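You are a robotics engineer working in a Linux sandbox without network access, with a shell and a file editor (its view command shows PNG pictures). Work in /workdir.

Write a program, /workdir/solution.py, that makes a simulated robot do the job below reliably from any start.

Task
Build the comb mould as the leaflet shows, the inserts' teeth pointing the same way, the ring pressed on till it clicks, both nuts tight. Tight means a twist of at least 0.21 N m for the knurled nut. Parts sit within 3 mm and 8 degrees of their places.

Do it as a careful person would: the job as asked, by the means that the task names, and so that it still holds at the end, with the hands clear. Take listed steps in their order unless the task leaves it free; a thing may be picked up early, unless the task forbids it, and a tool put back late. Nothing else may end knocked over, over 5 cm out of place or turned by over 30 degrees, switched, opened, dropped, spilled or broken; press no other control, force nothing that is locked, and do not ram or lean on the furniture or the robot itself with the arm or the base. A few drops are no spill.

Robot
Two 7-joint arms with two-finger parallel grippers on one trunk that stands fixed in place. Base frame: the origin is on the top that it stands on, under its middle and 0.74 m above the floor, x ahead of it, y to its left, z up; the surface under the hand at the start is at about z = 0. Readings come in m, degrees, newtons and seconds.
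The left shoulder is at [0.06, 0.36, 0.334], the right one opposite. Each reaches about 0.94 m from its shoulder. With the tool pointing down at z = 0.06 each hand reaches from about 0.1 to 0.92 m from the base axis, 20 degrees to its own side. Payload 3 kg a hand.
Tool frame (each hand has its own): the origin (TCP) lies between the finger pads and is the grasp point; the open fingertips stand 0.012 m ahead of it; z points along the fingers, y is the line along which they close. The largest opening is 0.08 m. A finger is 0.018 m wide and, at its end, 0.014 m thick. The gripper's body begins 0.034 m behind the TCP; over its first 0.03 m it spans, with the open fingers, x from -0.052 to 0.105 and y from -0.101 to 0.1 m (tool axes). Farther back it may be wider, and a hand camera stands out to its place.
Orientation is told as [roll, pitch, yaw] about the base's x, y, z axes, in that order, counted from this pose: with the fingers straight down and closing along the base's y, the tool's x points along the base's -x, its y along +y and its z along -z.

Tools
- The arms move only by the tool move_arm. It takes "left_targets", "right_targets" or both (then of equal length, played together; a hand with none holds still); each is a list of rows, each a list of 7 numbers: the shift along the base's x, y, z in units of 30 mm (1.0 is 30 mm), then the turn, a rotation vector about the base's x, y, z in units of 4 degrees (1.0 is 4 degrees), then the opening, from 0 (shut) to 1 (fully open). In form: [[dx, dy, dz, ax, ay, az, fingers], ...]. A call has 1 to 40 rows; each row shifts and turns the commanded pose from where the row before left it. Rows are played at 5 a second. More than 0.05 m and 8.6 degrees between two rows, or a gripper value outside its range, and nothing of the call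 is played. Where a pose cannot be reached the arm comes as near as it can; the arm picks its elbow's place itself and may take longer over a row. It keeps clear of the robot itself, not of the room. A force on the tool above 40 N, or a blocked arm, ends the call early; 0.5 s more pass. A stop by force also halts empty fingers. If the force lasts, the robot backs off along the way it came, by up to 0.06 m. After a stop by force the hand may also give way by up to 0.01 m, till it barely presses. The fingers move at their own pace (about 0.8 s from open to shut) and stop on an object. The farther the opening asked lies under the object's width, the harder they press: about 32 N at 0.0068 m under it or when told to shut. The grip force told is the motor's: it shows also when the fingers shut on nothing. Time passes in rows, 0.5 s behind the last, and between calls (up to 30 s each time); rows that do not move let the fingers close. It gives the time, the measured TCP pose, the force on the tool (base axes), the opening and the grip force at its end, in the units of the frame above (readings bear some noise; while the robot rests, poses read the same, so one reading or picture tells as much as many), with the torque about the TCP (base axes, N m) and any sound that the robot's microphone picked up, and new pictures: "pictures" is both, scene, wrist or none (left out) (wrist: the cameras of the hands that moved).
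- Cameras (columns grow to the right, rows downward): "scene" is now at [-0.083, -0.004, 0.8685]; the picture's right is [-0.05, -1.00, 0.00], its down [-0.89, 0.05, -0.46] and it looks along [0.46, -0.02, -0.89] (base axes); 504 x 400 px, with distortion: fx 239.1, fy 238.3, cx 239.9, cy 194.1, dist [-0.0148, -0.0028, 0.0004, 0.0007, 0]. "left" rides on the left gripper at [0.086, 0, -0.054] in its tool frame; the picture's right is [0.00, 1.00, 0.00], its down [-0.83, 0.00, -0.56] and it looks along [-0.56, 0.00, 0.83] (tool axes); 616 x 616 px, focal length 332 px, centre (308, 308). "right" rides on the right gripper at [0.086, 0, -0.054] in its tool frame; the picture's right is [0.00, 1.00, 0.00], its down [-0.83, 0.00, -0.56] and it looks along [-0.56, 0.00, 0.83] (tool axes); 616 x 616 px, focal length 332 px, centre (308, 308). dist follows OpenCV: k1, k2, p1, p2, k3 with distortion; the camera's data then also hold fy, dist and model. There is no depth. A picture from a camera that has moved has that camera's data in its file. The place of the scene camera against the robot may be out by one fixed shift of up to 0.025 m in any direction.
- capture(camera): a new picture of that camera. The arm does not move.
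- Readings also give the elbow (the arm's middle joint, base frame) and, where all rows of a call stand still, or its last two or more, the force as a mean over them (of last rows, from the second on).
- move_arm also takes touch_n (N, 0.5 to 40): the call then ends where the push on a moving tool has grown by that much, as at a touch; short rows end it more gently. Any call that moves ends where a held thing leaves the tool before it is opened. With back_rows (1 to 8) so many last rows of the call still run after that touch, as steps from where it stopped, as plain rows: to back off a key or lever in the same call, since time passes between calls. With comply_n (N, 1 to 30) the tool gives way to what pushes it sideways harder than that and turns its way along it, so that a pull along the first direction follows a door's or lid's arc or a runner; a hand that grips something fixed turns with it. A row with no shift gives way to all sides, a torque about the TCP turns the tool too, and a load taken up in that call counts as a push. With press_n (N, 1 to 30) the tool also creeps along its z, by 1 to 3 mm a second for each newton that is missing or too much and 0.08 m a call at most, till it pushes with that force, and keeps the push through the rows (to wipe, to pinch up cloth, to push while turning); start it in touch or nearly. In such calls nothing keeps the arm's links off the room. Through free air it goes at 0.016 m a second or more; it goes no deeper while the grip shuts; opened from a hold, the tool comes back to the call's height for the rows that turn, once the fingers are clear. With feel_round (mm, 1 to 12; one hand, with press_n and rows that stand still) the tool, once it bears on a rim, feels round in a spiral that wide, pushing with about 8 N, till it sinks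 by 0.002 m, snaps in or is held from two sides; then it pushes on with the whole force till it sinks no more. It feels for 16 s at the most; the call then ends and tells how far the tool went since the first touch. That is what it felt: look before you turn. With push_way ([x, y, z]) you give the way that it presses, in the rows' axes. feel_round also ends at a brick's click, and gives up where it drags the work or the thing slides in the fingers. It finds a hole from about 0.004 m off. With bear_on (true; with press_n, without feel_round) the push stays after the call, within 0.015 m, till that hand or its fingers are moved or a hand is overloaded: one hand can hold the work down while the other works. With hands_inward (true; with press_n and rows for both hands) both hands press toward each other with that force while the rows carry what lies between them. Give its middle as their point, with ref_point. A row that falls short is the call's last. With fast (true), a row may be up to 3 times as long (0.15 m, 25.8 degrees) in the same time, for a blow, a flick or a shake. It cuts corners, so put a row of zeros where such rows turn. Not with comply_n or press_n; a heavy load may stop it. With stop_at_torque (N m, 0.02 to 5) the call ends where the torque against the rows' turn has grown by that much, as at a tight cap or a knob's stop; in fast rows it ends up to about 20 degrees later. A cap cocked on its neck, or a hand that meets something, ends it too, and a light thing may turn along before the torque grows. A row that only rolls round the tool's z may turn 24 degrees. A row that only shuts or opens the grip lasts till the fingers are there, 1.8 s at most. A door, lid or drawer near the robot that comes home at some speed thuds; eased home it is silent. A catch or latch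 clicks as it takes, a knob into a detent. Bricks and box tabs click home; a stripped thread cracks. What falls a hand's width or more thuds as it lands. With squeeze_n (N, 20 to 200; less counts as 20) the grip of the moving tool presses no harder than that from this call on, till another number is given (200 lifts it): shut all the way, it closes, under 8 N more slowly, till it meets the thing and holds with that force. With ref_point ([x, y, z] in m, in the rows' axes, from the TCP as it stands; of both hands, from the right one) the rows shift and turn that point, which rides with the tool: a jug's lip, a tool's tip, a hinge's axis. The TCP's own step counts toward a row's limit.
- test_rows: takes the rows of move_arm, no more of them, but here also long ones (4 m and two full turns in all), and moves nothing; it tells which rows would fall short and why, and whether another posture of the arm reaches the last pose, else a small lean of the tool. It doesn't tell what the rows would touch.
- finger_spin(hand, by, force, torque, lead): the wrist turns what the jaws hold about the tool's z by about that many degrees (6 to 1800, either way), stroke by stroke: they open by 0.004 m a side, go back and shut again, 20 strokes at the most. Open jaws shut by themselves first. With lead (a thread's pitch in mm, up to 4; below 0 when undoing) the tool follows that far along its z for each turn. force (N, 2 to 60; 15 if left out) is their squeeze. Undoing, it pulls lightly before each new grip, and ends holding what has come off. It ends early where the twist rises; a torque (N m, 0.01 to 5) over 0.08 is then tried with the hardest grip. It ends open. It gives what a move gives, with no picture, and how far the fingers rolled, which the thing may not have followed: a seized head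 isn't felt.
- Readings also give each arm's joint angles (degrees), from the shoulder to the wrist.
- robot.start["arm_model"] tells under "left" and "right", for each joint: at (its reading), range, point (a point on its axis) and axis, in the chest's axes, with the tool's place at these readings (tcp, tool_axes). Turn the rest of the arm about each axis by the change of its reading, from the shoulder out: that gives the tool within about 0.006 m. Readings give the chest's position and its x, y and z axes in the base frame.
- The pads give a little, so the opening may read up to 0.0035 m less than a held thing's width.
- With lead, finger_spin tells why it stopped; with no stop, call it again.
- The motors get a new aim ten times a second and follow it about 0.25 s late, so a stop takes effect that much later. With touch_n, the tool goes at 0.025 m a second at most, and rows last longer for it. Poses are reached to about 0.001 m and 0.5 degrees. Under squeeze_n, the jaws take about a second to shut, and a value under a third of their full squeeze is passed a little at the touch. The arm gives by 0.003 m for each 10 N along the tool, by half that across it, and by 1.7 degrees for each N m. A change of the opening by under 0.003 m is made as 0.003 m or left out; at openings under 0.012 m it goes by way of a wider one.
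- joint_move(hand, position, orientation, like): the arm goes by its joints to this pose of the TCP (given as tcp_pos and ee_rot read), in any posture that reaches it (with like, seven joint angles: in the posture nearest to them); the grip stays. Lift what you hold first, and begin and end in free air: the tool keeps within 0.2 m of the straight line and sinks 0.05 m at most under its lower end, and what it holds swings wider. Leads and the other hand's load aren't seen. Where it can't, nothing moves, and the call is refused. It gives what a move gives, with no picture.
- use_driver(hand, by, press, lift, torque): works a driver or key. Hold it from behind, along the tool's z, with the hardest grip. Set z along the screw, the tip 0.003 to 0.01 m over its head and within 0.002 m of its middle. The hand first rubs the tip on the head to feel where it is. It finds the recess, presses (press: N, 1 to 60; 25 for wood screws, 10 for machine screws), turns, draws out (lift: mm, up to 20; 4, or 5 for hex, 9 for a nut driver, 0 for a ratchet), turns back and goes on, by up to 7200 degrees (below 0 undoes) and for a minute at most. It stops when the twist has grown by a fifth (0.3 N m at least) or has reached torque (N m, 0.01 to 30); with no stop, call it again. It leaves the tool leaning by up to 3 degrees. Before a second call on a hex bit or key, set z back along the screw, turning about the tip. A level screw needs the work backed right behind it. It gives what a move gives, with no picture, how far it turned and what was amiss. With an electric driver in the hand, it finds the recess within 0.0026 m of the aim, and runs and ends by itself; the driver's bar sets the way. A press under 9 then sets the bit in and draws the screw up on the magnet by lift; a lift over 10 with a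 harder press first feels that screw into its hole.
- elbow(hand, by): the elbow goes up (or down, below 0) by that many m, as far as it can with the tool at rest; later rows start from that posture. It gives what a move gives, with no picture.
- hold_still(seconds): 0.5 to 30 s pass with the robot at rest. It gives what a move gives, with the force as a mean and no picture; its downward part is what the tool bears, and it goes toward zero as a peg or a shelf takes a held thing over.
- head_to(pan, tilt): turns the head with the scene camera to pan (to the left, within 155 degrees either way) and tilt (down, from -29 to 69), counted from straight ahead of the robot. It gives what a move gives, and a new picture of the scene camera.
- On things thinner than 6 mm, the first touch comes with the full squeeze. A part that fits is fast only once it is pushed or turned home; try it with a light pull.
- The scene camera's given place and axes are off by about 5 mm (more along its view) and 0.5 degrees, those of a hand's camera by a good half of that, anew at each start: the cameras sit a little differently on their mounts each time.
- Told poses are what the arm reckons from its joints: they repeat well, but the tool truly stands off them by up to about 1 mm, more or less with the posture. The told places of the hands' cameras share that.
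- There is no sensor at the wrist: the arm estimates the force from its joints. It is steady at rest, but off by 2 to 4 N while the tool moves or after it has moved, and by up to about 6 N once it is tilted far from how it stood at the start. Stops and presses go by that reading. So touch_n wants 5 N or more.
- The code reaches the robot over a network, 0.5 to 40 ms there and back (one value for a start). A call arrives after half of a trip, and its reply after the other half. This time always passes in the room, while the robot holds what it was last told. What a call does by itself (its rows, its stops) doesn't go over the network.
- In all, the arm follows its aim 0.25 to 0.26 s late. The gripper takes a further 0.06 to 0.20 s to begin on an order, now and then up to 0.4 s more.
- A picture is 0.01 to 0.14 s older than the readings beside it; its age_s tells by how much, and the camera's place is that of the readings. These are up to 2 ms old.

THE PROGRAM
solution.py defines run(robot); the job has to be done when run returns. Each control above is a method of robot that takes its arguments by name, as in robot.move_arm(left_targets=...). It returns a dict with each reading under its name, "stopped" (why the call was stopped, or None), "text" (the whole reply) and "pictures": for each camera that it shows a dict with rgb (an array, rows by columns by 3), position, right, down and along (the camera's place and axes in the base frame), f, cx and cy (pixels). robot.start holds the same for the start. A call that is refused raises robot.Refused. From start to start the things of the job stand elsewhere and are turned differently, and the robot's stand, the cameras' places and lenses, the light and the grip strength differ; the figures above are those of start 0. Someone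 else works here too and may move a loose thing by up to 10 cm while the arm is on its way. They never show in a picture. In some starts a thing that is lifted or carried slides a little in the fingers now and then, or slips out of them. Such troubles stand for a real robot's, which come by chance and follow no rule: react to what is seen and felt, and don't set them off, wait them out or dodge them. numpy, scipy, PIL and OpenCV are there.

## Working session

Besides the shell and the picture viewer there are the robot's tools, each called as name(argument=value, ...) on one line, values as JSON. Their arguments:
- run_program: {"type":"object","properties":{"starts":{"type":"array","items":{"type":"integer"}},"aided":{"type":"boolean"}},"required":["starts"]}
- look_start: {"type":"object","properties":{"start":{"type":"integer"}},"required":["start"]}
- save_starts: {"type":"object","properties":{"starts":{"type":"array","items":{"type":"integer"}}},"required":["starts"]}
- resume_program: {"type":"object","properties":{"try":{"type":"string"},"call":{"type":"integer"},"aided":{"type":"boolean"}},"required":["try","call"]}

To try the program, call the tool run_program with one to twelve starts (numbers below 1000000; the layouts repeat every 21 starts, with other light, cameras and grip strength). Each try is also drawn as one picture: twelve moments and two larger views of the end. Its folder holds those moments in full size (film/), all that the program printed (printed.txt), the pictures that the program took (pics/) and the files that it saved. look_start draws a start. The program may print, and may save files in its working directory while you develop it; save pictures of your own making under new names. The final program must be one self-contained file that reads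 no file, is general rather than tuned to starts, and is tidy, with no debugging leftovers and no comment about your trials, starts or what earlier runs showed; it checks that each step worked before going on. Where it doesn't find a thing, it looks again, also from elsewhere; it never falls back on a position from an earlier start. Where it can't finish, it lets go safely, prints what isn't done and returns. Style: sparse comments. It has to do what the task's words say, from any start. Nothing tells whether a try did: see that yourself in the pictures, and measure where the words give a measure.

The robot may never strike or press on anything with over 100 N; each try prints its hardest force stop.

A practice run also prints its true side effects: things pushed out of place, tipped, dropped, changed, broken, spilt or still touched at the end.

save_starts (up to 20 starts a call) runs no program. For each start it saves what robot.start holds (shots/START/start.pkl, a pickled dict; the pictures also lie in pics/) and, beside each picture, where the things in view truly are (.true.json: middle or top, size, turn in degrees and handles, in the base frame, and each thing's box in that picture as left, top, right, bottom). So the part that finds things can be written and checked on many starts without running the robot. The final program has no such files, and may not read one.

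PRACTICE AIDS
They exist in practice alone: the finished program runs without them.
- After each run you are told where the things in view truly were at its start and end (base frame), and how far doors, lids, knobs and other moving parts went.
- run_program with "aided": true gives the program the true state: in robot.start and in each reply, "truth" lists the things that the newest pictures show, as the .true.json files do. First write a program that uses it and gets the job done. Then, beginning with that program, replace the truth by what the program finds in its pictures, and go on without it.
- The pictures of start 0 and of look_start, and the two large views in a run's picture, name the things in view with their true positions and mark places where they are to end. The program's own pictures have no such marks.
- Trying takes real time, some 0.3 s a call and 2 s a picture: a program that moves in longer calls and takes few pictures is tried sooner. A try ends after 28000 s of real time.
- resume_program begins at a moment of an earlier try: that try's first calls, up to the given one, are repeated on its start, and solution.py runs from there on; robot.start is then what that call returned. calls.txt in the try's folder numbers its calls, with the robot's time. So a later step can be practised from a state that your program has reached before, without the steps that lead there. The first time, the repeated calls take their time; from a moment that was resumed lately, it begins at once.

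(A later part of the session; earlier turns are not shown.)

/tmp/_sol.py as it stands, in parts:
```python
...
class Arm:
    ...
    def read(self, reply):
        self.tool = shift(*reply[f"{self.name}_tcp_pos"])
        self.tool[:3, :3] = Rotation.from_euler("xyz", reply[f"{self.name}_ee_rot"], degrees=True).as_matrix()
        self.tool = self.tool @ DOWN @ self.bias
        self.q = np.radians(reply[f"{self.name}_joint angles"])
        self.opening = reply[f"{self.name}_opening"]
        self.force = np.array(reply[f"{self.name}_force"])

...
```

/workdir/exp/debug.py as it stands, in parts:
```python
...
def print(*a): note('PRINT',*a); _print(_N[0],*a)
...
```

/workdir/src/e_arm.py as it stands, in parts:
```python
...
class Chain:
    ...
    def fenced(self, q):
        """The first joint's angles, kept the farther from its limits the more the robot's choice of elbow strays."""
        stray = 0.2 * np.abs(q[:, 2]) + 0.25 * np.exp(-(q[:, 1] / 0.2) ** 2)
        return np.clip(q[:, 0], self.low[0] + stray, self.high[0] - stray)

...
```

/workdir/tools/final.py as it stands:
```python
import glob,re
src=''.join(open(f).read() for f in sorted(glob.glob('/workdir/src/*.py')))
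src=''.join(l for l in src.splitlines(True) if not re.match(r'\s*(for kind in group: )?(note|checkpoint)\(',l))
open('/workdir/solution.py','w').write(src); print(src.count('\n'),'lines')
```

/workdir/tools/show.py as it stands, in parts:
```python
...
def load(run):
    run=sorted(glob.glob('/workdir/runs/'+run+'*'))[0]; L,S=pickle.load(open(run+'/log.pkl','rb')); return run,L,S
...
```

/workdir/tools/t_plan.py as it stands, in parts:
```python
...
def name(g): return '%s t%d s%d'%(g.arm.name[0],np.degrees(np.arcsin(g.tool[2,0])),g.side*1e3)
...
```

run_program(starts=[227,248,203,224,190,194,197,201,202,204,207,209])

```text
start 227: the program ran to its end; ended at 1440 s after 836 calls; force stops 0; side effects: none; picture: runs/063_start227/film.png
truly, at the start (base frame, m): mould base middle [0.317, -0.024, 0.049], turned -87.0 degrees; ejector plate middle [0.106, -0.204, 0.024], turned 82.0 degrees; spacer block middle [0.191, 0.031, 0.016], turned 41.0 degrees; return spring middle [0.633, -0.078, 0.011], turned 55.0 degrees; spacer block middle [0.117, -0.06, 0.016], turned -118.0 degrees; return spring middle [0.519, 0.144, 0.011], turned 180.0 degrees; cavity plate middle [0.203, 0.137, 0.008], turned 12.0 degrees; brass comb insert middle [0.214, -0.256, 0.007], turned 139.0 degrees; copper comb insert middle [0.416, 0.073, 0.007], turned -98.0 degrees; guide bush middle [0.843, 0.054, 0.007], turned 97.0 degrees; guide bush middle [0.458, -0.102, 0.007], turned -92.0 degrees; top plate middle [0.691, 0.177, 0.01], turned 64.0 degrees; sprue bush middle [0.438, 0.183, 0.012], turned 104.0 degrees; locating ring middle [0.515, 0.05, 0.006], turned 32.0 degrees; knurled nut middle [0.763, 0.029, 0.008], turned 111.0 degrees; knurled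 nut middle [0.64, -0.143, 0.008], turned 113.0 degrees
truly, at the end (base frame, m): mould base middle [0.316, -0.024, 0.049], turned -87.0 degrees; ejector plate middle [0.316, -0.024, 0.04], turned -87.0 degrees; spacer block middle [0.32, -0.09, 0.032], turned 93.0 degrees; spacer block middle [0.312, 0.042, 0.032], turned -87.0 degrees; cavity plate middle [0.316, -0.024, 0.056], turned -87.0 degrees; top plate middle [0.316, -0.023, 0.074], turned -87.0 degrees; sprue bush middle [0.316, -0.023, 0.084], turned 167.0 degrees; locating ring middle [0.316, -0.023, 0.09], turned -177.0 degrees; knurled nut middle [0.319, -0.09, 0.092], turned -94.0 degrees; knurled nut middle [0.312, 0.042, 0.092], turned -94.0 degrees
836 The mould is built.
done ['sta'] []
real s 1487

start 248: the program ran to its end; ended at 1555 s after 900 calls; force stops 0; side effects: none; picture: runs/063_start248/film.png
truly, at the start (base frame, m): mould base middle [0.317, -0.024, 0.049], turned -87.0 degrees; ejector plate middle [0.106, -0.204, 0.024], turned 82.0 degrees; spacer block middle [0.191, 0.031, 0.016], turned 41.0 degrees; return spring middle [0.633, -0.078, 0.011], turned 55.0 degrees; spacer block middle [0.117, -0.06, 0.016], turned -118.0 degrees; return spring middle [0.519, 0.144, 0.011], turned 180.0 degrees; cavity plate middle [0.203, 0.137, 0.008], turned 12.0 degrees; brass comb insert middle [0.214, -0.256, 0.007], turned 139.0 degrees; copper comb insert middle [0.416, 0.073, 0.007], turned -98.0 degrees; guide bush middle [0.843, 0.054, 0.007], turned 97.0 degrees; guide bush middle [0.458, -0.102, 0.007], turned -92.0 degrees; top plate middle [0.691, 0.177, 0.01], turned 64.0 degrees; sprue bush middle [0.438, 0.183, 0.012], turned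 104.0 degrees; locating ring middle [0.515, 0.05, 0.006], turned 32.0 degrees; knurled nut middle [0.763, 0.029, 0.008], turned 111.0 degrees; knurled nut middle [0.64, -0.143, 0.008], turned 113.0 degrees
truly, at the end (base frame, m): mould base middle [0.316, -0.024, 0.049], turned -87.0 degrees; ejector plate middle [0.316, -0.024, 0.04], turned -87.0 degrees; spacer block middle [0.319, -0.09, 0.032], turned 93.0 degrees; return spring middle [0.318, -0.061, 0.037], turned 126.0 degrees; spacer block middle [0.312, 0.042, 0.032], turned -87.0 degrees; return spring middle [0.314, 0.014, 0.037], turned -101.0 degrees; cavity plate middle [0.316, -0.024, 0.056], turned -87.0 degrees; top plate middle [0.315, -0.023, 0.074], turned -87.0 degrees; sprue bush middle [0.315, -0.023, 0.084], turned -102.0 degrees; locating ring middle [0.315, -0.023, 0.09], turned -141.0 degrees; knurled nut middle [0.319, -0.09, 0.092], turned -66.0 degrees; knurled nut middle [0.313, 0.042, 0.092], turned -172.0 degrees
316 Trying again: the brass isn't where it was.
675 Trying again: the nut slipped out.
900 The mould is built.
done ['sta'] []
real s 1548

start 203: the program ran to its end; ended at 1509 s after 861 calls; force stops 0; side effects: none; picture: runs/063_start203/film.png
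truly, at the start (base frame, m): mould base middle [0.44, 0.056, 0.049], turned 6.0 degrees; ejector plate middle [0.294, -0.216, 0.024], turned -145.0 degrees; spacer block middle [0.251, -0.022, 0.016], turned 71.0 degrees; spacer block middle [0.226, 0.083, 0.016], turned -58.0 degrees; return spring middle [0.081, 0.122, 0.011], turned -178.0 degrees; cavity plate middle [0.194, 0.157, 0.008], turned -2.0 degrees; brass comb insert middle [0.1, -0.017, 0.007], turned 104.0 degrees; copper comb insert middle [0.148, -0.151, 0.007], turned 137.0 degrees; guide bush middle [0.813, -0.016, 0.007], turned 100.0 degrees; guide bush middle [0.527, 0.145, 0.007], turned -17.0 degrees; top plate middle [0.465, -0.17, 0.01], turned -7.0 degrees; sprue bush middle [0.651, -0.143, 0.012], turned -101.0 degrees; locating ring middle [0.804, 0.142, 0.006], turned 45.0 degrees; knurled nut middle [0.605, 0.077, 0.008], turned -132.0 degrees; knurled nut middle [0.702, 0.099, 0.008], turned 113.0 degrees; leaflet middle [0.394, 0.321, 0.133], turned 1.0 degrees
truly, at the end (base frame, m): mould base middle [0.44, 0.056, 0.049], turned 5.0 degrees; ejector plate middle [0.44, 0.055, 0.04], turned 5.0 degrees; spacer block middle [0.374, 0.05, 0.032], turned -174.0 degrees; spacer block middle [0.506, 0.062, 0.032], turned 6.0 degrees; cavity plate middle [0.44, 0.055, 0.056], turned 5.0 degrees; guide bush middle [0.506, 0.061, 0.071], turned 168.0 degrees; guide bush middle [0.374, 0.049, 0.071], turned 62.0 degrees; top plate middle [0.44, 0.055, 0.074], turned 5.0 degrees; sprue bush middle [0.441, 0.055, 0.084], turned 51.0 degrees; locating ring middle [0.44, 0.055, 0.09], turned -26.0 degrees; knurled nut middle [0.505, 0.061, 0.092], turned -35.0 degrees; knurled nut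 middle [0.374, 0.05, 0.092], turned -130.0 degrees
861 The mould is built.
done ['sta'] []
real s 1497

start 224: the program ran to its end; ended at 1721 s after 982 calls; force stops 0; side effects: none; picture: runs/063_start224/film.png
truly, at the start (base frame, m): mould base middle [0.44, 0.056, 0.049], turned 6.0 degrees; ejector plate middle [0.294, -0.216, 0.024], turned -145.0 degrees; spacer block middle [0.251, -0.022, 0.016], turned 71.0 degrees; spacer block middle [0.226, 0.083, 0.016], turned -58.0 degrees; cavity plate middle [0.194, 0.157, 0.008], turned -2.0 degrees; brass comb insert middle [0.1, -0.017, 0.007], turned 104.0 degrees; copper comb insert middle [0.148, -0.151, 0.007], turned 137.0 degrees; guide bush middle [0.813, -0.016, 0.007], turned 100.0 degrees; guide bush middle [0.527, 0.145, 0.007], turned -17.0 degrees; top plate middle [0.465, -0.17, 0.01], turned -7.0 degrees; sprue bush middle [0.651, -0.143, 0.012], turned -101.0 degrees; locating ring middle [0.804, 0.142, 0.006], turned 45.0 degrees; knurled nut middle [0.605, 0.077, 0.008], turned -132.0 degrees; knurled nut middle [0.702, 0.099, 0.008], turned 113.0 degrees; leaflet middle [0.394, 0.321, 0.133], turned 1.0 degrees; bush stand middle [0.695, 0.035, 0.007], turned 0.0 degrees
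truly, at the end (base frame, m): mould base middle [0.44, 0.056, 0.049], turned 5.0 degrees; ejector plate middle [0.44, 0.057, 0.04], turned 6.0 degrees; spacer block middle [0.375, 0.051, 0.032], turned -175.0 degrees; spacer block middle [0.506, 0.063, 0.032], turned 6.0 degrees; cavity plate middle [0.44, 0.056, 0.056], turned 5.0 degrees; guide bush middle [0.506, 0.062, 0.071], turned 36.0 degrees; guide bush middle [0.375, 0.05, 0.071], turned 38.0 degrees; top plate middle [0.441, 0.056, 0.074], turned 5.0 degrees; sprue bush middle [0.441, 0.055, 0.084], turned 54.0 degrees; locating ring middle [0.441, 0.056, 0.09], turned -28.0 degrees; knurled nut middle [0.506, 0.063, 0.092], turned -8.0 degrees; knurled nut middle [0.374, 0.05, 0.092], turned -100.0 degrees
179 Trying again: the ejector slipped out.
212 Trying again: the ejector slipped out.
510 Trying again: the copper slipped out.
982 The mould is built.
done ['sta'] []
real s 1732

start 190: the program ran to its end; ended at 1567 s after 907 calls; force stops 0; side effects: none; picture: runs/063_start190/film.png
truly, at the start (base frame, m): mould base middle [0.493, 0.016, 0.049], turned -91.0 degrees; ejector plate middle [0.197, -0.231, 0.024], turned -110.0 degrees; spacer block middle [0.171, 0.084, 0.016], turned 0.0 degrees; return spring middle [0.603, -0.048, 0.011], turned -18.0 degrees; spacer block middle [0.381, -0.09, 0.016], turned -105.0 degrees; return spring middle [0.625, 0.069, 0.011], turned -111.0 degrees; cavity plate middle [0.315, 0.012, 0.008], turned -14.0 degrees; brass comb insert middle [0.506, -0.211, 0.007], turned -122.0 degrees; copper comb insert middle [0.249, -0.131, 0.007], turned 174.0 degrees; guide bush middle [0.635, 0.118, 0.007], turned 82.0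 degrees; guide bush middle [0.477, 0.194, 0.007], turned 87.0 degrees; top plate middle [0.815, 0.302, 0.01], turned 39.0 degrees; sprue bush middle [0.85, 0.003, 0.012], turned -11.0 degrees; locating ring middle [0.841, 0.099, 0.006], turned 152.0 degrees; knurled nut middle [0.712, 0.037, 0.008], turned -25.0 degrees; knurled nut middle [0.753, -0.073, 0.008], turned 35.0 degrees
truly, at the end (base frame, m): mould base middle [0.489, 0.017, 0.049], turned -89.0 degrees; ejector plate middle [0.49, 0.018, 0.04], turned -89.0 degrees; spacer block middle [0.491, -0.048, 0.032], turned -89.0 degrees; spacer block middle [0.488, 0.084, 0.032], turned -89.0 degrees; cavity plate middle [0.49, 0.017, 0.056], turned -89.0 degrees; top plate middle [0.49, 0.017, 0.074], turned 91.0 degrees; sprue bush middle [0.49, 0.017, 0.084], turned 168.0 degrees; locating ring middle [0.49, 0.017, 0.09], turned -48.0 degrees; knurled nut middle [0.488, 0.083, 0.092], turned 101.0 degrees; knurled nut middle [0.49, -0.048, 0.092], turned -151.0 degrees
90 Trying again: the spacer slipped out.
91 Trying again: the right arm was stopped.
122 Trying again: the spacer slipped out.
317 Trying again: the cavity slipped out.
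907 The mould is built.
done ['sta'] []
real s 1529

start 194: the program ran to its end; ended at 1435 s after 795 calls; force stops 0; side effects: none; picture: runs/063_start194/film.png
truly, at the start (base frame, m): mould base middle [0.442, 0.053, 0.049], turned -8.0 degrees; ejector plate middle [0.256, -0.044, 0.024], turned 76.0 degrees; spacer block middle [0.337, -0.064, 0.016], turned -81.0 degrees; return spring middle [0.646, -0.058, 0.011], turned 98.0 degrees; spacer block middle [0.169, 0.228, 0.016], turned -171.0 degrees; cavity plate middle [0.237, 0.083, 0.008], turned -12.0 degrees; brass comb insert middle [0.519, -0.07, 0.007], turned 174.0 degrees; copper comb insert middle [0.083, -0.101, 0.007], turned 23.0 degrees; guide bush middle [0.72, -0.124, 0.007], turned -86.0 degrees; guide bush middle [0.457, -0.141, 0.007], turned -125.0 degrees; top plate middle [0.802, 0.121, 0.01], turned 170.0 degrees; sprue bush middle [0.727, -0.057, 0.012], turned -72.0 degrees; locating ring middle [0.581, -0.213, 0.006], turned 60.0 degrees; knurled nut middle [0.619, 0.134, 0.008], turned 101.0 degrees; knurled nut middle [0.597, -0.043, 0.008], turned 165.0 degrees; leaflet middle [0.466, 0.313, 0.133], turned 6.0 degrees
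truly, at the end (base frame, m): mould base middle [0.442, 0.053, 0.049], turned -8.0 degrees; ejector plate middle [0.442, 0.053, 0.04], turned 172.0 degrees; spacer block middle [0.376, 0.061, 0.032], turned -8.0 degrees; spacer block middle [0.507, 0.043, 0.032], turned 172.0 degrees; cavity plate middle [0.442, 0.053, 0.056], turned 172.0 degrees; top plate middle [0.441, 0.053, 0.074], turned -8.0 degrees; sprue bush middle [0.441, 0.053, 0.084], turned 75.0 degrees; locating ring middle [0.441, 0.053, 0.09], turned -143.0 degrees; knurled nut middle [0.507, 0.043, 0.092], turned 64.0 degrees; knurled nut middle [0.377, 0.062, 0.092], turned -111.0 degrees
795 The mould is built.
done ['sta'] []
real s 1474

start 197: the program ran to its end; ended at 1553 s after 849 calls; force stops 0; side effects: none; picture: runs/063_start197/film.png
truly, at the start (base frame, m): mould base middle [0.541, 0.04, 0.049], turned -10.0 degrees; ejector plate middle [0.314, 0.006, 0.024], turned 153.0 degrees; spacer block middle [0.459, -0.2, 0.016], turned 25.0 degrees; return spring middle [0.152, -0.066, 0.011], turned -29.0 degrees; spacer block middle [0.148, -0.017, 0.016], turned 69.0 degrees; return spring middle [0.113, 0.062, 0.011], turned 21.0 degrees; cavity plate middle [0.313, 0.161, 0.008], turned 3.0 degrees; brass comb insert middle [0.598, -0.147, 0.007], turned 144.0 degrees; copper comb insert middle [0.162, -0.209, 0.007], turned 84.0 degrees; guide bush middle [0.42, -0.065, 0.007], turned 71.0 degrees; guide bush middle [0.487, 0.154, 0.007], turned -9.0 degrees; top plate middle [0.731, -0.133, 0.01], turned 130.0 degrees; sprue bush middle [0.867, -0.022, 0.012], turned 15.0 degrees; locating ring middle [0.602, -0.064, 0.006], turned 18.0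 degrees; knurled nut middle [0.717, 0.249, 0.008], turned 69.0 degrees; knurled nut middle [0.616, 0.149, 0.008], turned -140.0 degrees
truly, at the end (base frame, m): mould base middle [0.541, 0.04, 0.049], turned -10.0 degrees; ejector plate middle [0.54, 0.04, 0.04], turned -10.0 degrees; spacer block middle [0.476, 0.05, 0.032], turned 170.0 degrees; spacer block middle [0.605, 0.028, 0.032], turned 170.0 degrees; cavity plate middle [0.541, 0.04, 0.056], turned 170.0 degrees; top plate middle [0.541, 0.04, 0.074], turned -10.0 degrees; sprue bush middle [0.542, 0.04, 0.084], turned -159.0 degrees; locating ring middle [0.541, 0.04, 0.09], turned -66.0 degrees; knurled nut middle [0.606, 0.029, 0.092], turned 117.0 degrees; knurled nut middle [0.476, 0.051, 0.092], turned 56.0 degrees
849 The mould is built.
done ['sta'] []
real s 1532

start 201: the program ran to its end; ended at 1422 s after 784 calls; force stops 0; side effects: none; picture: runs/063_start201/film.png
truly, at the start (base frame, m): mould base middle [0.332, 0.164, 0.049], turned -172.0 degrees; ejector plate middle [0.429, 0.384, 0.024], turned -64.0 degrees; spacer block middle [0.412, 0.546, 0.016], turned -75.0 degrees; return spring middle [0.537, 0.155, 0.011], turned 37.0 degrees; spacer block middle [0.192, 0.227, 0.016], turned -178.0 degrees; return spring middle [0.486, 0.515, 0.011], turned 124.0 degrees; cavity plate middle [0.549, 0.404, 0.008], turned -80.0 degrees; brass comb insert middle [0.547, 0.27, 0.007], turned 83.0 degrees; copper comb insert middle [0.408, 0.651, 0.007], turned -134.0 degrees; top plate middle [0.612, -0.11, 0.01], turned 5.0 degrees; sprue bush middle [0.504, 0.015, 0.012], turned -100.0 degrees; locating ring middle [0.241, -0.097, 0.006],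 turned -125.0 degrees; knurled nut middle [0.482, 0.226, 0.008], turned 141.0 degrees; knurled nut middle [0.332, 0.038, 0.008], turned 34.0 degrees; leaflet middle [0.734, 0.236, 0.133], turned -89.0 degrees; bush stand middle [0.435, -0.095, 0.007], turned -90.0 degrees
truly, at the end (base frame, m): mould base middle [0.332, 0.164, 0.049], turned -172.0 degrees; ejector plate middle [0.332, 0.164, 0.04], turned -172.0 degrees; spacer block middle [0.267, 0.155, 0.032], turned -172.0 degrees; spacer block middle [0.398, 0.173, 0.032], turned 7.0 degrees; cavity plate middle [0.333, 0.164, 0.056], turned -172.0 degrees; brass comb insert middle [0.308, 0.161, 0.065], turned 8.0 degrees; copper comb insert middle [0.358, 0.168, 0.065], turned 8.0 degrees; guide bush middle [0.398, 0.173, 0.071], turned -123.0 degrees; guide bush middle [0.267, 0.155, 0.071], turned -89.0 degrees; top plate middle [0.333, 0.164, 0.074], turned -172.0 degrees; sprue bush middle [0.333, 0.164, 0.084], turned -70.0 degrees; locating ring middle [0.333, 0.164, 0.09], turned -143.0 degrees; knurled nut middle [0.397, 0.173, 0.092], turned -130.0 degrees; knurled nut middle [0.267, 0.155, 0.092], turned 81.0 degrees
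271 Trying again: the cavity slipped out.
784 The mould is built.
done ['sta'] []
real s 1435

start 202: the program ran to its end; ended at 1478 s after 848 calls; force stops 0; side effects: none; picture: runs/063_start202/film.png
truly, at the start (base frame, m): mould base middle [0.37, -0.068, 0.049], turned 48.0 degrees; ejector plate middle [0.353, -0.255, 0.024], turned -30.0 degrees; spacer block middle [0.09, 0.064, 0.016], turned -155.0 degrees; return spring middle [0.516, -0.066, 0.011], turned 154.0 degrees; spacer block middle [0.118, -0.178, 0.016], turned -123.0 degrees; cavity plate middle [0.328, 0.259, 0.008], turned 55.0 degrees; brass comb insert middle [0.124, 0.128, 0.007], turned 144.0 degrees; copper comb insert middle [0.287, 0.055, 0.007], turned -165.0 degrees; guide bush middle [0.425, -0.189, 0.007], turned 177.0 degrees; guide bush middle [0.48, -0.144, 0.007], turned 18.0 degrees; top plate middle [0.649, -0.274, 0.01], turned 140.0 degrees; sprue bush middle [0.647, -0.179, 0.012], turned 130.0 degrees; locating ring middle [0.485, -0.363, 0.006], turned 88.0 degrees; knurled nut middle [0.647, -0.405, 0.008], turned -29.0 degrees; knurled nut middle [0.517, -0.299, 0.008], turned 63.0 degrees; leaflet middle [0.6, 0.055, 0.133], turned -43.0 degrees
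truly, at the end (base frame, m): mould base middle [0.37, -0.068, 0.049], turned 48.0 degrees; ejector plate middle [0.37, -0.067, 0.04], turned 48.0 degrees; spacer block middle [0.413, -0.018, 0.032], turned 48.0 degrees; return spring middle [0.396, -0.039, 0.037], turned 149.0 degrees; spacer block middle [0.325, -0.117, 0.032], turned -132.0 degrees; return spring middle [0.345, -0.096, 0.037], turned -174.0 degrees; cavity plate middle [0.37, -0.068, 0.056], turned 48.0 degrees; brass comb insert middle [0.387, -0.049, 0.065], turned -132.0 degrees; copper comb insert middle [0.354, -0.086, 0.065], turned -132.0 degrees; top plate middle [0.371, -0.068, 0.074], turned -132.0 degrees; sprue bush middle [0.371, -0.068, 0.084], turned 93.0 degrees; locating ring middle [0.371, -0.068, 0.09], turned 130.0 degrees; knurled nut middle [0.414, -0.019, 0.092], turned -8.0 degrees; knurled nut middle [0.326, -0.117, 0.092], turned 49.0 degrees
79 Trying again: the spacer isn't where it was.
333 Trying again: the cavity slipped out.
848 The mould is built.
done ['sta'] []
real s 1439

start 204: the program ran to its end; ended at 1485 s after 829 calls; force stops 0; side effects: none; picture: runs/063_start204/film.png
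truly, at the start (base frame, m): mould base middle [0.448, 0.185, 0.049], turned -87.0 degrees; ejector plate middle [0.306, 0.209, 0.024], turned 120.0 degrees; spacer block middle [0.415, 0.358, 0.016], turned -133.0 degrees; return spring middle [0.408, 0.429, 0.011], turned -86.0 degrees; spacer block middle [0.412, 0.621, 0.016], turned -70.0 degrees; return spring middle [0.46, 0.532, 0.011], turned -158.0 degrees; cavity plate middle [0.552, 0.365, 0.008], turned -88.0 degrees; copper comb insert middle [0.383, 0.509, 0.007], turned 119.0 degrees; top plate middle [0.506, -0.18, 0.01], turned 97.0 degrees; sprue bush middle [0.423, -0.25, 0.012], turned 77.0 degrees; locating ring middle [0.31, 0.068, 0.006], turned 166.0 degrees; knurled nut middle [0.392, 0.016, 0.008], turned -17.0 degrees; knurled nut middle [0.359, -0.165, 0.008], turned 34.0 degrees; bush stand middle [0.435, -0.095, 0.007], turned -90.0 degrees; leaflet middle [0.71, 0.309, 0.133], turned -87.0 degrees
truly, at the end (base frame, m): mould base middle [0.447, 0.185, 0.049], turned -87.0 degrees; ejector plate middle [0.447, 0.185, 0.04], turned 93.0 degrees; spacer block middle [0.451, 0.119, 0.032], turned 93.0 degrees; spacer block middle [0.444, 0.251, 0.032], turned -87.0 degrees; cavity plate middle [0.447, 0.185, 0.056], turned -87.0 degrees; top plate middle [0.448, 0.185, 0.074], turned 93.0 degrees; sprue bush middle [0.448, 0.185, 0.084], turned -99.0 degrees; locating ring middle [0.448, 0.185, 0.09], turned -171.0 degrees; knurled nut middle [0.451, 0.119, 0.092], turned -79.0 degrees; knurled nut middle [0.444, 0.251, 0.092], turned 4.0 degrees
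578 Trying again: the ring slipped out.
829 The mould is built.
done ['sta'] []
real s 1482

start 207: the program ran to its end; ended at 1626 s after 891 calls; force stops 0; side effects: none; picture: runs/063_start207/film.png
truly, at the start (base frame, m): mould base middle [0.532, 0.03, 0.049], turned -5.0 degrees; ejector plate middle [0.546, -0.135, 0.024], turned 77.0 degrees; spacer block middle [0.525, 0.166, 0.016], turned 143.0 degrees; return spring middle [0.463, -0.123, 0.011], turned -155.0 degrees; spacer block middle [0.389, 0.06, 0.016], turned 11.0 degrees; cavity plate middle [0.208, 0.149, 0.008], turned -173.0 degrees; brass comb insert middle [0.367, -0.082, 0.007], turned 128.0 degrees; copper comb insert middle [0.378, 0.137, 0.007], turned 59.0 degrees; guide bush middle [0.614, -0.053, 0.007], turned 123.0 degrees; guide bush middle [0.72, -0.052, 0.007], turned -44.0 degrees; top plate middle [0.771, 0.124, 0.01], turned 5.0 degrees; sprue bush middle [0.688, 0.047, 0.012], turned 155.0 degrees; locating ring middle [0.881, 0.24, 0.006], turned -59.0 degrees; knurled nut middle [0.869, -0.103, 0.008], turned -149.0 degrees; knurled nut middle [0.603, 0.121, 0.008], turned -122.0 degrees; leaflet middle [0.401, 0.324, 0.133], turned 2.0 degrees
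truly, at the end (base frame, m): mould base middle [0.532, 0.031, 0.049], turned -5.0 degrees; ejector plate middle [0.532, 0.03, 0.04], turned -5.0 degrees; spacer block middle [0.598, 0.025, 0.032], turned -5.0 degrees; spacer block middle [0.466, 0.036, 0.032], turned -5.0 degrees; cavity plate middle [0.532, 0.031, 0.056], turned -5.0 degrees; top plate middle [0.533, 0.03, 0.074], turned 175.0 degrees; sprue bush middle [0.533, 0.03, 0.084], turned -16.0 degrees; locating ring middle [0.533, 0.03, 0.09], turned -170.0 degrees; knurled nut middle [0.598, 0.025, 0.092], turned -116.0 degrees; knurled nut middle [0.467, 0.036, 0.092], turned -156.0 degrees
230 Trying again: the spring isn't where it was.
557 Trying again: the sprue slipped out.
891 The mould is built.
done ['sta'] []
real s 1651

start 209: the program ran to its end; ended at 1371 s after 773 calls; force stops 0; side effects: none; picture: runs/063_start209/film.png
truly, at the start (base frame, m): mould base middle [0.572, 0.034, 0.049], turned 2.0 degrees; ejector plate middle [0.374, -0.039, 0.024], turned -38.0 degrees; spacer block middle [0.123, -0.075, 0.016], turned -72.0 degrees; return spring middle [0.479, -0.135, 0.011], turned 164.0 degrees; spacer block middle [0.373, -0.131, 0.016], turned 51.0 degrees; cavity plate middle [0.176, 0.227, 0.008], turned -101.0 degrees; brass comb insert middle [0.457, 0.137, 0.007], turned -37.0 degrees; copper comb insert middle [0.2, -0.133, 0.007], turned 122.0 degrees; guide bush middle [0.412, 0.048, 0.007], turned -142.0 degrees; guide bush middle [0.846, 0.03, 0.007], turned -29.0 degrees; top plate middle [0.79, 0.187, 0.01], turned 95.0 degrees; sprue bush middle [0.605, -0.057, 0.012], turned 45.0 degrees; locating ring middle [0.741,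 -0.063, 0.006], turned -7.0 degrees; knurled nut middle [0.649, -0.155, 0.008], turned -152.0 degrees; knurled nut middle [0.564, 0.124, 0.008], turned 0.0 degrees; leaflet middle [0.497, 0.303, 0.133], turned 6.0 degrees
truly, at the end (base frame, m): mould base middle [0.572, 0.034, 0.049], turned 2.0 degrees; ejector plate middle [0.573, 0.034, 0.04], turned -178.0 degrees; spacer block middle [0.639, 0.036, 0.032], turned 2.0 degrees; spacer block middle [0.506, 0.032, 0.032], turned -178.0 degrees; cavity plate middle [0.573, 0.034, 0.056], turned 1.0 degrees; top plate middle [0.573, 0.034, 0.074], turned -179.0 degrees; sprue bush middle [0.573, 0.034, 0.084], turned -52.0 degrees; locating ring middle [0.573, 0.034, 0.09], turned -5.0 degrees; knurled nut middle [0.506, 0.032, 0.092], turned -29.0 degrees; knurled nut middle [0.638, 0.036, 0.092], turned -55.0 degrees
773 The mould is built.
done ['sta'] []
real s 1346
```

```bash
cd /workdir; awk '$1>=75 && $1<=135' runs/063_start190/notes.txt | cut -c1-260 | head -50; echo; grep -h "refused\|stopped J1\|stopped move\|stopped joint\|Warning" runs/063*/notes.txt | cut -c1-220 | head -30
python - <<'EOF'
import pickle,glob,numpy as np
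rows=[]
for d in sorted(glob.glob('/workdir/runs/063_start*')):
    for j in pickle.load(open(d+'/jm.pkl','rb')): j['run']=d[-3:]; rows.append(j)
d=np.array([np.abs(j['got']-j['a']).max() for j in rows]); way=np.array([j['way'] for j in rows]); dt=np.array([j['dt']-min(j['cpu'],30) for j in rows]); cpu=np.array([j['cpu'] for j in rows])
ok=cpu<.3
print(len(rows),ok.sum())
pred=.7+np.maximum(.024*d,way/.24)
ex=dt-pred
print(np.percentile(ex[ok],[1,10,50,90,99,100]).round(2))
for k in np.argsort(-np.where(ok,ex,-9))[:14]:
    j=rows[k]; print(j['run'],j['call'],j['hand'],j['load'],np.round(j['a']).astype(int),np.round(j['got']).astype(int),'d %.0f way %.2f ex %.1f cpu %.2f'%(d[k],way[k],ex[k],cpu[k]))
F=[j for j in rows if j['high']<1]
print('fenced moves',len(F),'max j1',max(j['got'][0] for j in F))
EOF
```

```text
79 132s see spacer 0.97 [380.9 -89.5  -0.9]
82 137s held 23.8 24
88 143s base 0.88 (0.1 -0.0 -0.1|0.0 -0.0 -0.0)
88 143s grip  (0.2 -0.2 0.0|-0.1 -0.6 -0.1)
90 151s SLIP at [494.9  82.1  35.9] in base [-65.6   0.3  36.3] 151
90 151s PRINT Trying again: the spacer slipped out.
91 152s stopped move_arm {} stopped in row 4 (right hand): the held thing left the tool; the commanded pose is now the measured one [6.6, -25.1, 0.9, 100.1, 0.3, 104.9, 7.5] [37.8, 43.3, 2.1, 87.4, 17.7, 72.3, 32.3]
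91 152s PRINT Trying again: the right arm was stopped.
92 153s checkpoint spacer
102 172s recognise spacer [('+', 0.86, 0, [488, 83, 16]), ('', 0.86, 0, [488, 83, 16]), ('', 0.57, 0, [486, 84, 19])]
102 172s SEAT False (0.6 6.1 0.5|0.2 0.5 2.5)
102 172s == spacer direct left 3.3 0
112 191s base 0.87 (-0.5 -3.7 -0.1|-0.0 0.0 2.2)
118 198s see spacer 0.92 [489.2  83.5  15.8]
121 205s held 23.8 24
122 207s stopped move_arm {} stopped in row 9 (left hand): the held thing left the tool; the commanded pose is now the measured one [30.4, 9.5, -0.8, 142.6, -75.7, 14.0, -77.3] [0.2, -40.0, -0.2, 115.0, 0.1, 105.0, -0.1]
122 207s SLIP at [488.9  84.8 107.2] in base [-67.7   0.6 107.8] 207
122 207s PRINT Trying again: the spacer slipped out.
122 207s checkpoint spacer

91 152s stopped move_arm {} stopped in row 4 (right hand): the held thing left the tool; the commanded pose is now the measured one [6.6, -25.1, 0.9, 100.1, 0.3, 104.9, 7.5] [37.8, 43.3, 2.1, 87.4, 17.7, 72.3, 32.3]
122 207s stopped move_arm {} stopped in row 9 (left hand): the held thing left the tool; the commanded pose is now the measured one [30.4, 9.5, -0.8, 142.6, -75.7, 14.0, -77.3] [0.2, -40.0, -0.2, 115.0, 0.1, 105.0, -0.1]
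317 469s stopped move_arm {} stopped in row 4 (left hand): the held thing left the tool; the commanded pose is now the measured one [54.0, 15.4, -0.2, 149.5, -0.4, 15.0, 40.7] [0.3, -40.1, -0.3, 115.1, 0.1, 104.9, 0.0]
271 385s stopped move_arm {} stopped in row 4 (left hand): the held thing left the tool; the commanded pose is now the measured one [-5.1, 21.3, -0.1, 138.4, 0.0, 20.2, -84.7] [0.4, -39.9, -0.3, 114.9, 0.0, 105.0, 0.0]
333 461s stopped joint_move {} stopped (right hand): the held thing left the tool; the commanded pose is now the measured one [0.0, -40.1, 0.0, 115.1, 0.0, 104.9, 0.1] [64.7, 32.9, 2.0, 97.6, -1.8, 49.5, 12.7]
578 764s stopped move_arm {} stopped in row 4 (right hand): the held thing left the tool; the commanded pose is now the measured one [0.2, -40.0, 0.0, 115.0, -0.2, 104.9, 0.1] [58.1, 21.8, 1.4, 137.7, -1.7, 20.4, 70.7]
278 391s refused 3 [ -1.3 -40.    0.6 114.9   0.6 105.2  -0.5] [  77.6   24.     0.   133.3    0.1   22.7 -109.8]
557 764s stopped move_arm {} stopped in row 4 (left hand): the held thing left the tool; the commanded pose is now the measured one [25.2, 46.4, 1.5, 88.9, -1.7, 44.9, -154.4] [-0.3, -39.9, 0.2, 115.0, 0.1, 105.2, -0.1]
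179 269s stopped joint_move {} stopped (right hand): the held thing left the tool; the commanded pose is now the measured one [7.0, -24.8, 0.6, 99.8, 0.4, 105.1, 7.9] [42.3, 11.1, 3.9, 145.4, -2.4, 23.6, -34.7]
212 339s stopped joint_move {} stopped (right hand): the held thing left the tool; the commanded pose is now the measured one [7.0, -24.8, 0.6, 99.8, 0.4, 105.1, 7.9] [34.2, 13.9, 8.8, 139.0, 18.6, 24.0, -97.3]
510 755s stopped joint_move {} stopped (right hand): the held thing left the tool; the commanded pose is now the measured one [6.8, -24.9, 0.8, 100.1, 0.5, 104.9, 7.8] [55.9, 7.9, -1.0, 154.2, 16.2, 50.6, 11.0]
980 1717s refused 3 [ 48.6  26.4   0.  110.1   0.3  43.  -14. ] [  0. -40.   0. 115.   0. 105.   0.]
479 628s stopped J1 move_arm [23.8, 33.2, -4.5, 130.4, -50.3, 3.5, -110.0]
480 630s stopped J1 move_arm [23.8, 33.2, -4.5, 130.4, -50.3, 3.5, -110.0]
675 882s stopped joint_move {} stopped (right hand): the held thing left the tool; the commanded pose is now the measured one [6.9, -25.2, 0.8, 100.2, 0.2, 104.8, 7.8] [26.7, 30.2, 1.0, 117.2, -0.6, 32.4, -27.3]
2339 2073
[-0.64 -0.12  0.02  0.26  0.87  1.  ]
207 511 left None [  20   42    1   91   -1   47 -154] [  18   56    1   72   -1   52 -156] d 20 way 0.07 ex 1.0 cpu 0.03
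201 41 left None [ -40   -8    1  142    0   46 -159] [ -18   30    0   90    0   60 -197] d 52 way 0.31 ex 1.0 cpu 0.03
197 275 right None [ 38  37   3  92  -2  51 -98] [  35   22    4  117   -2   41 -100] d 25 way 0.10 ex 1.0 cpu 0.02
224 548 right None [ 47  28   1 107  -1  45  43] [ 45  22   1 120   0  38  41] d 13 way 0.06 ex 1.0 cpu 0.02
207 336 right None [ 41  30   2 104  -1  47  48] [ 40  24   2 117  -1  39  46] d 14 way 0.06 ex 1.0 cpu 0.02
197 602 right None [ 35  24   0 114   0  42  44] [40 35  1 96 -1 49 51] d 19 way 0.10 ex 0.9 cpu 0.03
248 107 right None [ 40   7   2 134  19  62  26] [ 39   2   1 145  19  58  23] d 10 way 0.06 ex 0.9 cpu 0.03
224 585 right None [  48    4    3  145    0   31 -134] [  48   14    4  134   -2   32 -132] d 11 way 0.06 ex 0.9 cpu 0.03
209 265 right None [38 38  1 90 -1 52 39] [ 36  31   1 105  -1  44  37] d 15 way 0.06 ex 0.9 cpu 0.03
224 782 left None [  0   3  43 148  -4  31 -68] [ 11  17  29 128 -14  38 -65] d 19 way 0.10 ex 0.9 cpu 0.03
209 584 right None [ 43  30   2 103  -2  46 -76] [ 42  16   3 127  -2  37 -75] d 23 way 0.10 ex 0.9 cpu 0.03
224 619 right None [  22   49    2   84   -2   32 -180] [  23   67    3   57   -3   42 -180] d 28 way 0.07 ex 0.9 cpu 0.03
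224 642 right None [  42   17   -1  125    0   38 -144] [  41   27    3  113   -2   40 -141] d 12 way 0.06 ex 0.9 cpu 0.03
248 418 right None [ 50   0   0 155  -1  26 -42] [ 49   4   0 145   0  32 -44] d 10 way 0.06 ex 0.9 cpu 0.05
fenced moves 118 max j1 21.0
```

```bash
cd /workdir; grep -l "stopped J1" runs/063*/notes.txt; python - <<'EOF'
import pickle,glob,numpy as np
np.set_printoptions(linewidth=170,suppress=True)
rows=[]
for d in sorted(glob.glob('/workdir/runs/063_start*')):
    last={}
    for j in pickle.load(open(d+'/jm.pkl','rb')):
        p=last.get(j['hand']); last[j['hand']]=j
        if p is not None and j['call']-p['call']<14 and np.abs(j['a']-p['got']).max()>.5: rows.append((d[-3:],j['call'],j['hand'],j['high']<1,p['got'],j['a'],j['call']-p['call']))
A=np.array([r[4] for r in rows]); B=np.array([r[5] for r in rows]); D=B-A
print(len(rows))
sel=np.flatnonzero((np.abs(A[:,1])>12))
for k in sel[np.argsort(-np.abs(D[sel,0]))][:22]: print(rows[k][:4],rows[k][6],A[k].round().astype(int),D[k].round().astype(int))
print('fenced')
for k,r in enumerate(rows):
    if r[3]: print(r[:3],r[6],A[k].round().astype(int),B[k].round().astype(int))
EOF
```

```text
runs/063_start248/notes.txt
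373
('227', 94, 'right', np.False_) 12 [ 51  16  -1 126  24  60  31] [-4  2  4  1  0 -3  0]
('248', 94, 'right', np.False_) 10 [ 51  15  -1 126  24  61  31] [-3  2  4  0  0 -2  0]
('224', 276, 'right', np.False_) 7 [  42   17    7  146   48   12 -146] [  3 -12  -5   3 -16   9  16]
('194', 259, 'left', np.False_) 10 [ 38  13  -2 133   1  33  29] [-3  1  3  0 -1 -1  0]
('197', 291, 'right', np.False_) 9 [ 67  34   3 116 100  12  59] [ -3 -10   2   9  -6   0   5]
('201', 396, 'left', np.False_) 5 [ 42  22   2 137  -2  21  16] [ 2  0 -2  0  1  0 -1]
('202', 234, 'left', np.False_) 10 [ 54  15   0 132   0  33 -78] [-2  0  2  0 -1  0  1]
('197', 337, 'right', np.False_) 12 [  39   28    1  110   -1   41 -130] [-2  0  2  0 -2  0  1]
('194', 354, 'right', np.False_) 10 [  46   17    3  128   -2   35 -121] [-2  1  2  0  0  0  0]
('190', 362, 'left', np.False_) 12 [ 36  18   2 128  -1  34 -50] [-2  0  2  0  0 -1  0]
('224', 428, 'right', np.False_) 7 [ 65  14   0 153  -1  13 -24] [-2  0  2  0  0  0  0]
('201', 428, 'right', np.False_) 10 [  68   19    0  126   -1   35 -120] [-2  0  2  0  0  0  0]
('203', 256, 'right', np.False_) 7 [  76   14    2  145    7   36 -168] [-2  0  2  0 -1  0  0]
('224', 350, 'right', np.False_) 7 [  76   14    2  145    9   35 -166] [-2  0  2  0 -1  0  1]
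('194', 299, 'right', np.False_) 10 [  46   20    2  125   -1   36 -124] [-2  0  2  0 -1  0  0]
('194', 322, 'right', np.False_) 6 [  43   15    1  151   -2   14 -164] [-2  0  1  0 -1  0  1]
('203', 293, 'right', np.False_) 10 [  47   23   -2  118    1   39 -141] [-2  1  2  0 -1 -1  1]
('207', 323, 'right', np.False_) 10 [  41   26   -1  114    1   40 -136] [-2  0  2  0 -1  0  1]
('203', 242, 'right', np.False_) 10 [  47   15    3  130   -2   34 -134] [-2  1  2  0 -1 -1  1]
('209', 356, 'left', np.False_) 7 [  75   23   -1  134    1   23 -165] [-2  0  2  0 -2  0  1]
('224', 336, 'right', np.False_) 10 [  47   15    3  130   -1   34 -135] [-2  1  2  0 -1 -1  1]
('202', 82, 'left', np.False_) 5 [ 85  23   0 132 -73  23 -60] [-2 -6  2  2  7  2 -7]
fenced
('203', 663, 'left') 12 [  10   11   27  140  -10   30 -129] [  11   12   27  140  -13   29 -127]
('224', 779, 'left') 12 [ 10  12  28 140 -11  31 -68] [ 11  12  27 140 -12  30 -67]
('227', 445, 'left') 7 [  17   66    6   62    0   28 -193] [  17   66    7   62   -1   28 -192]
('227', 453, 'left') 5 [ 17  27   1 129 -91   8 -73] [ 18  28   1 129 -92   8 -72]
('227', 513, 'left') 5 [ 12  47  36 102 -39  44 -20] [ 13  47  36 102 -38  44 -21]
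('248', 474, 'left') 7 [  18   72    5   46   -2   47 -190] [  18   73    6   46   -3   47 -190]
('248', 482, 'left') 5 [  18   26    2  134  -45    8 -116] [  18   26    2  134  -46    8 -116]
('248', 534, 'left') 7 [  17   41   -1  101    1   38 -100] [  16   41    0  102    0   38 -100]
```

```bash
cd /workdir; python - <<'EOF'
def sub(p,a,b):
    s=open(p).read(); assert s.count(a)==1,(p,a,s.count(a)); open(p,'w').write(s.replace(a,b))
sub('src/e_arm.py','''        stray = 0.2 * np.abs(q[:, 2]) + 0.25 * np.exp(-(q[:, 1] / 0.2) ** 2)
''','''        stray = 0.2 * np.abs(q[:, 2]) + np.exp(-(q[:, [1, 5]] / (0.2, 0.25)) ** 2) @ (0.25, 0.2)
''')
EOF
cd tools; python -c "import dev"; (OMP_NUM_THREADS=1 python t_fence.py 17:0 17:1 17:2 17:5 17:6 17:7 17:8 > /tmp/p1.txt 2>&1 & sleep 3; OMP_NUM_THREADS=1 python t_fence.py 17:9 17:10 17:11 14:0 14:1 14:5 14:6 >/tmp/p2.txt 2>&1; wait); cat /tmp/p1.txt /tmp/p2.txt
```

```text
L 17 0 limits [-160.    18.6] [-160.  160.]
  fetch left bush [0.84 0.06] -> [0.55 0.14] [  17.   66.    6.   63.    2.   28. -199.] [ 16.  34.   6. 110.   6.  59.  18.]
  fetch left top [0.69 0.18] -> [ 0.51 -0.1 ] [ 16.  40.  -0. 102.  -0.  38.  80.] [  11.   48.   38.  102.  -41.   45. -169.]
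L 17 1 limits [-160.    18.6] [-160.  160.]
  fetch left bush [0.84 0.05] -> [0.55 0.14] [  17.   66.    6.   62.    5.   29. -203.] [ 16.  34.   6. 110.   6.  59.  18.]
  fetch left top [0.69 0.18] -> [ 0.51 -0.1 ] [  16.   41.   -0.  102.   -0.   38. -100.] [ 11.  48.  38. 102. -41.  45. -80.]
L 17 2 limits [-160.     19.17] [-160.  160.]
  fetch left bush [0.84 0.05] -> [0.55 0.14] [  17.   66.    5.   62.    3.   28. -198.] [ 17.  34.   6. 110.   7.  59.  17.]
  fetch left top [0.69 0.18] -> [ 0.51 -0.1 ] [  16.   41.   -0.  101.   -0.   38. -100.] [ 12.  48.  37. 102. -40.  44. -20.]
L 17 5 limits [-160.     17.46] [-160.  160.]
  fetch left bush [0.84 0.05] -> [0.55 0.14] [  15.   66.    9.   63.    2.   28. -202.] [ 15.  34.   8. 110.   6.  59.  18.]
  fetch left top [0.69 0.18] -> [ 0.51 -0.1 ] [ 16.  40.  -0. 102.  -0.  38.  81.] [   9.   49.   40.  102.  -43.   46. -168.]
L 17 6 limits [-160.     19.17] [-160.  160.]
  fetch left bush [0.84 0.06] -> [0.55 0.14] [  17.   66.    5.   63.   -1.   27. -190.] [ 17.  34.   6. 110.   7.  59.  17.]
  fetch left top [0.69 0.18] -> [ 0.51 -0.1 ] [  16.   41.   -0.  101.   -0.   38. -100.] [ 12.  47.  37. 102. -40.  44. -80.]
L 17 7 limits [-160.    18.6] [-160.  160.]
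  fetch left bush [0.84 0.05] -> [0.55 0.14] [  17.   66.    6.   62.    4.   28. -201.] [ 16.  34.   6. 110.   6.  59.  17.]
  fetch left top [0.69 0.18] -> [ 0.51 -0.1 ] [ 16.  41.  -0. 101.  -0.  38. -99.] [ 11.  48.  38. 102. -41.  45. -20.]
L 17 8 limits [-160.    18.6] [-160.  160.]
  fetch left bush [0.84 0.05] -> [0.55 0.13] [  17.   67.    7.   61.    4.   29. -202.] [ 16.  34.   6. 110.   6.  59.  18.]
  fetch left top [0.69 0.18] -> [ 0.51 -0.11] [ 16.  41.   0. 102.   0.  38. -99.] [ 11.  48.  38. 102. -41.  45.  41.]
L 17 9 limits [-160.    18.6] [-160.  160.]
  fetch left bush [0.84 0.05] -> [0.55 0.13] [  17.   66.    7.   63.    3.   28. -199.] [ 16.  34.   6. 110.   6.  59.  18.]
  fetch left top [0.69 0.18] -> [ 0.51 -0.11] [ 16.  41.  -0. 102.  -0.  38.  79.] [  11.   48.   38.  102.  -41.   45. -169.]
L 17 10 limits [-160.     17.46] [-160.  160.]
  fetch left bush [0.84 0.05] -> [0.55 0.14] [  15.   66.    9.   63.    0.   27. -199.] [ 15.  34.   8. 111.   6.  59.  18.]
  fetch left top [0.69 0.18] -> [ 0.51 -0.1 ] [ 16.  40.  -0. 102.  -0.  38.  80.] [   9.   49.   40.  102.  -43.   46. -168.]
L 17 11 limits [-160.     19.17] [-160.  160.]
  fetch left bush [0.84 0.06] -> [0.55 0.14] [  17.   66.    5.   63.    1.   27. -195.] [ 17.  34.   6. 110.   7.  59.  17.]
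  fetch left top [0.69 0.18] -> [ 0.51 -0.1 ] [ 16.  41.  -0. 101.  -0.  38. -99.] [ 12.  47.  37. 102. -40.  44. -80.]
L 14 0 limits [-160.     19.17] [-160.  160.]
  direct left ring 8.436184568488615
L 14 1 limits [-160.     19.17] [-160.  160.]
  direct left ring 8.431077389370031
L 14 5 limits [-160.     18.03] [-160.  160.]
  direct left ring 8.85181172841514
L 14 6 limits [-160.     19.17] [-160.  160.]
  direct left ring 8.375398468126985
```

```bash
cd /workdir; cd tools; python final.py; cd ..; cp solution.py /tmp/final_064.py; python -c "import solution; print('ok')"; awk 'length>120{print FNR": "length}' solution.py; grep -n "note(\|checkpoint\|open(\|pickle\|truth" solution.py; head -24 solution.py; grep -n "^ *#\|  # " solution.py | cut -c1-150; grep -n -i "start [0-9]\|run [0-9]\|trial\|earlier\|layout" solution.py
python - <<'EOF'
import ast,builtins,collections
src=open('/workdir/solution.py').read(); T=ast.parse(src)
names=collections.Counter([n.id for n in ast.walk(T) if isinstance(n,ast.Name) and isinstance(n.ctx,ast.Load)]+[n.attr for n in ast.walk(T) if isinstance(n,ast.Attribute) and isinstance(n.ctx,ast.Load)])
print('unused defs',[n.name for n in ast.walk(T) if isinstance(n,(ast.FunctionDef,ast.ClassDef)) and not names[n.name] and not n.name.startswith('__')])
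print('unused globals',[t.id for n in T.body if isinstance(n,ast.Assign) for x in n.targets for t in ast.walk(x) if isinstance(t,ast.Name) and not names[t.id]])
print('unused imports',[a.asname or a.name for n in T.body if isinstance(n,(ast.Import,ast.ImportFrom)) for a in n.names if not names[a.asname or a.name]])
EOF
```

```text
2145 lines
ok
"""Builds the comb mould: finds the parts with the cameras and stacks them in the leaflet's order."""
import copy
import heapq
import itertools
from collections import namedtuple

import cv2
import numpy as np
from scipy import fft, ndimage
from scipy.linalg import block_diag
from scipy.spatial.transform import Rotation

MM = 1e-3
HANDS = ("left", "right")
UPRIGHT = np.eye(4)
DOWN = np.diag([-1.0, 1.0, -1.0, 1.0])


# ---------------------------------------------------------------- geometry

def shift(x=0.0, y=0.0, z=0.0):
    T = np.eye(4)
    T[:3, 3] = x, y, z
    return T
19:# ---------------------------------------------------------------- geometry
108:# ---------------------------------------------------------------- shapes
280:# ---------------------------------------------------------------- pictures
566:            # Glare shifts all edges of a thing towards their dark side; that shift is solved for and dropped.
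581:# ---------------------------------------------------------------- finding things
585:# Upside down, these parts show all the edges that they show upright, and a pocket or a hub too.
823:# ---------------------------------------------------------------- the robot's own shape
874:# Convex solids as rows (outward normal, offset): jamb, wall, sash and sill by the bench; the leaflet on its stand.
1104:# ---------------------------------------------------------------- moving
1460:# ---------------------------------------------------------------- choosing grasps
1462:# How high over a part's foot the fingertips take it, in mm.
1467:# The tool's pose in the part's frame when shut, how far to the side of that the open hand comes down,
1468:# and the stance in which the part is set down again.
1674:# ---------------------------------------------------------------- the steps of the leaflet
1676:# In mm: the seat along its host and over the bench, the way from first contact down to it, the most it may slide alone.
1692:# The part's pose as it is taken, its turn on its seat, and how far above the seat the hand lets go.
1694:# Whether a grasp will reach the part afterwards, the hand's pose, and the part's way.
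1789:# ---------------------------------------------------------------- handling parts
1792:# How far above its seat a part that has to be made fast comes to rest.
1990:        # A light stop further down is the stud's shoulder, which only takes a firmer push.
2059:    # Weak fingers slip on the knurl before they reach the higher twist; the lower one then has to be met.
100:    """The points, in their order, without those that are close to an earlier one."""
unused defs ['run']
unused globals []
unused imports []
```

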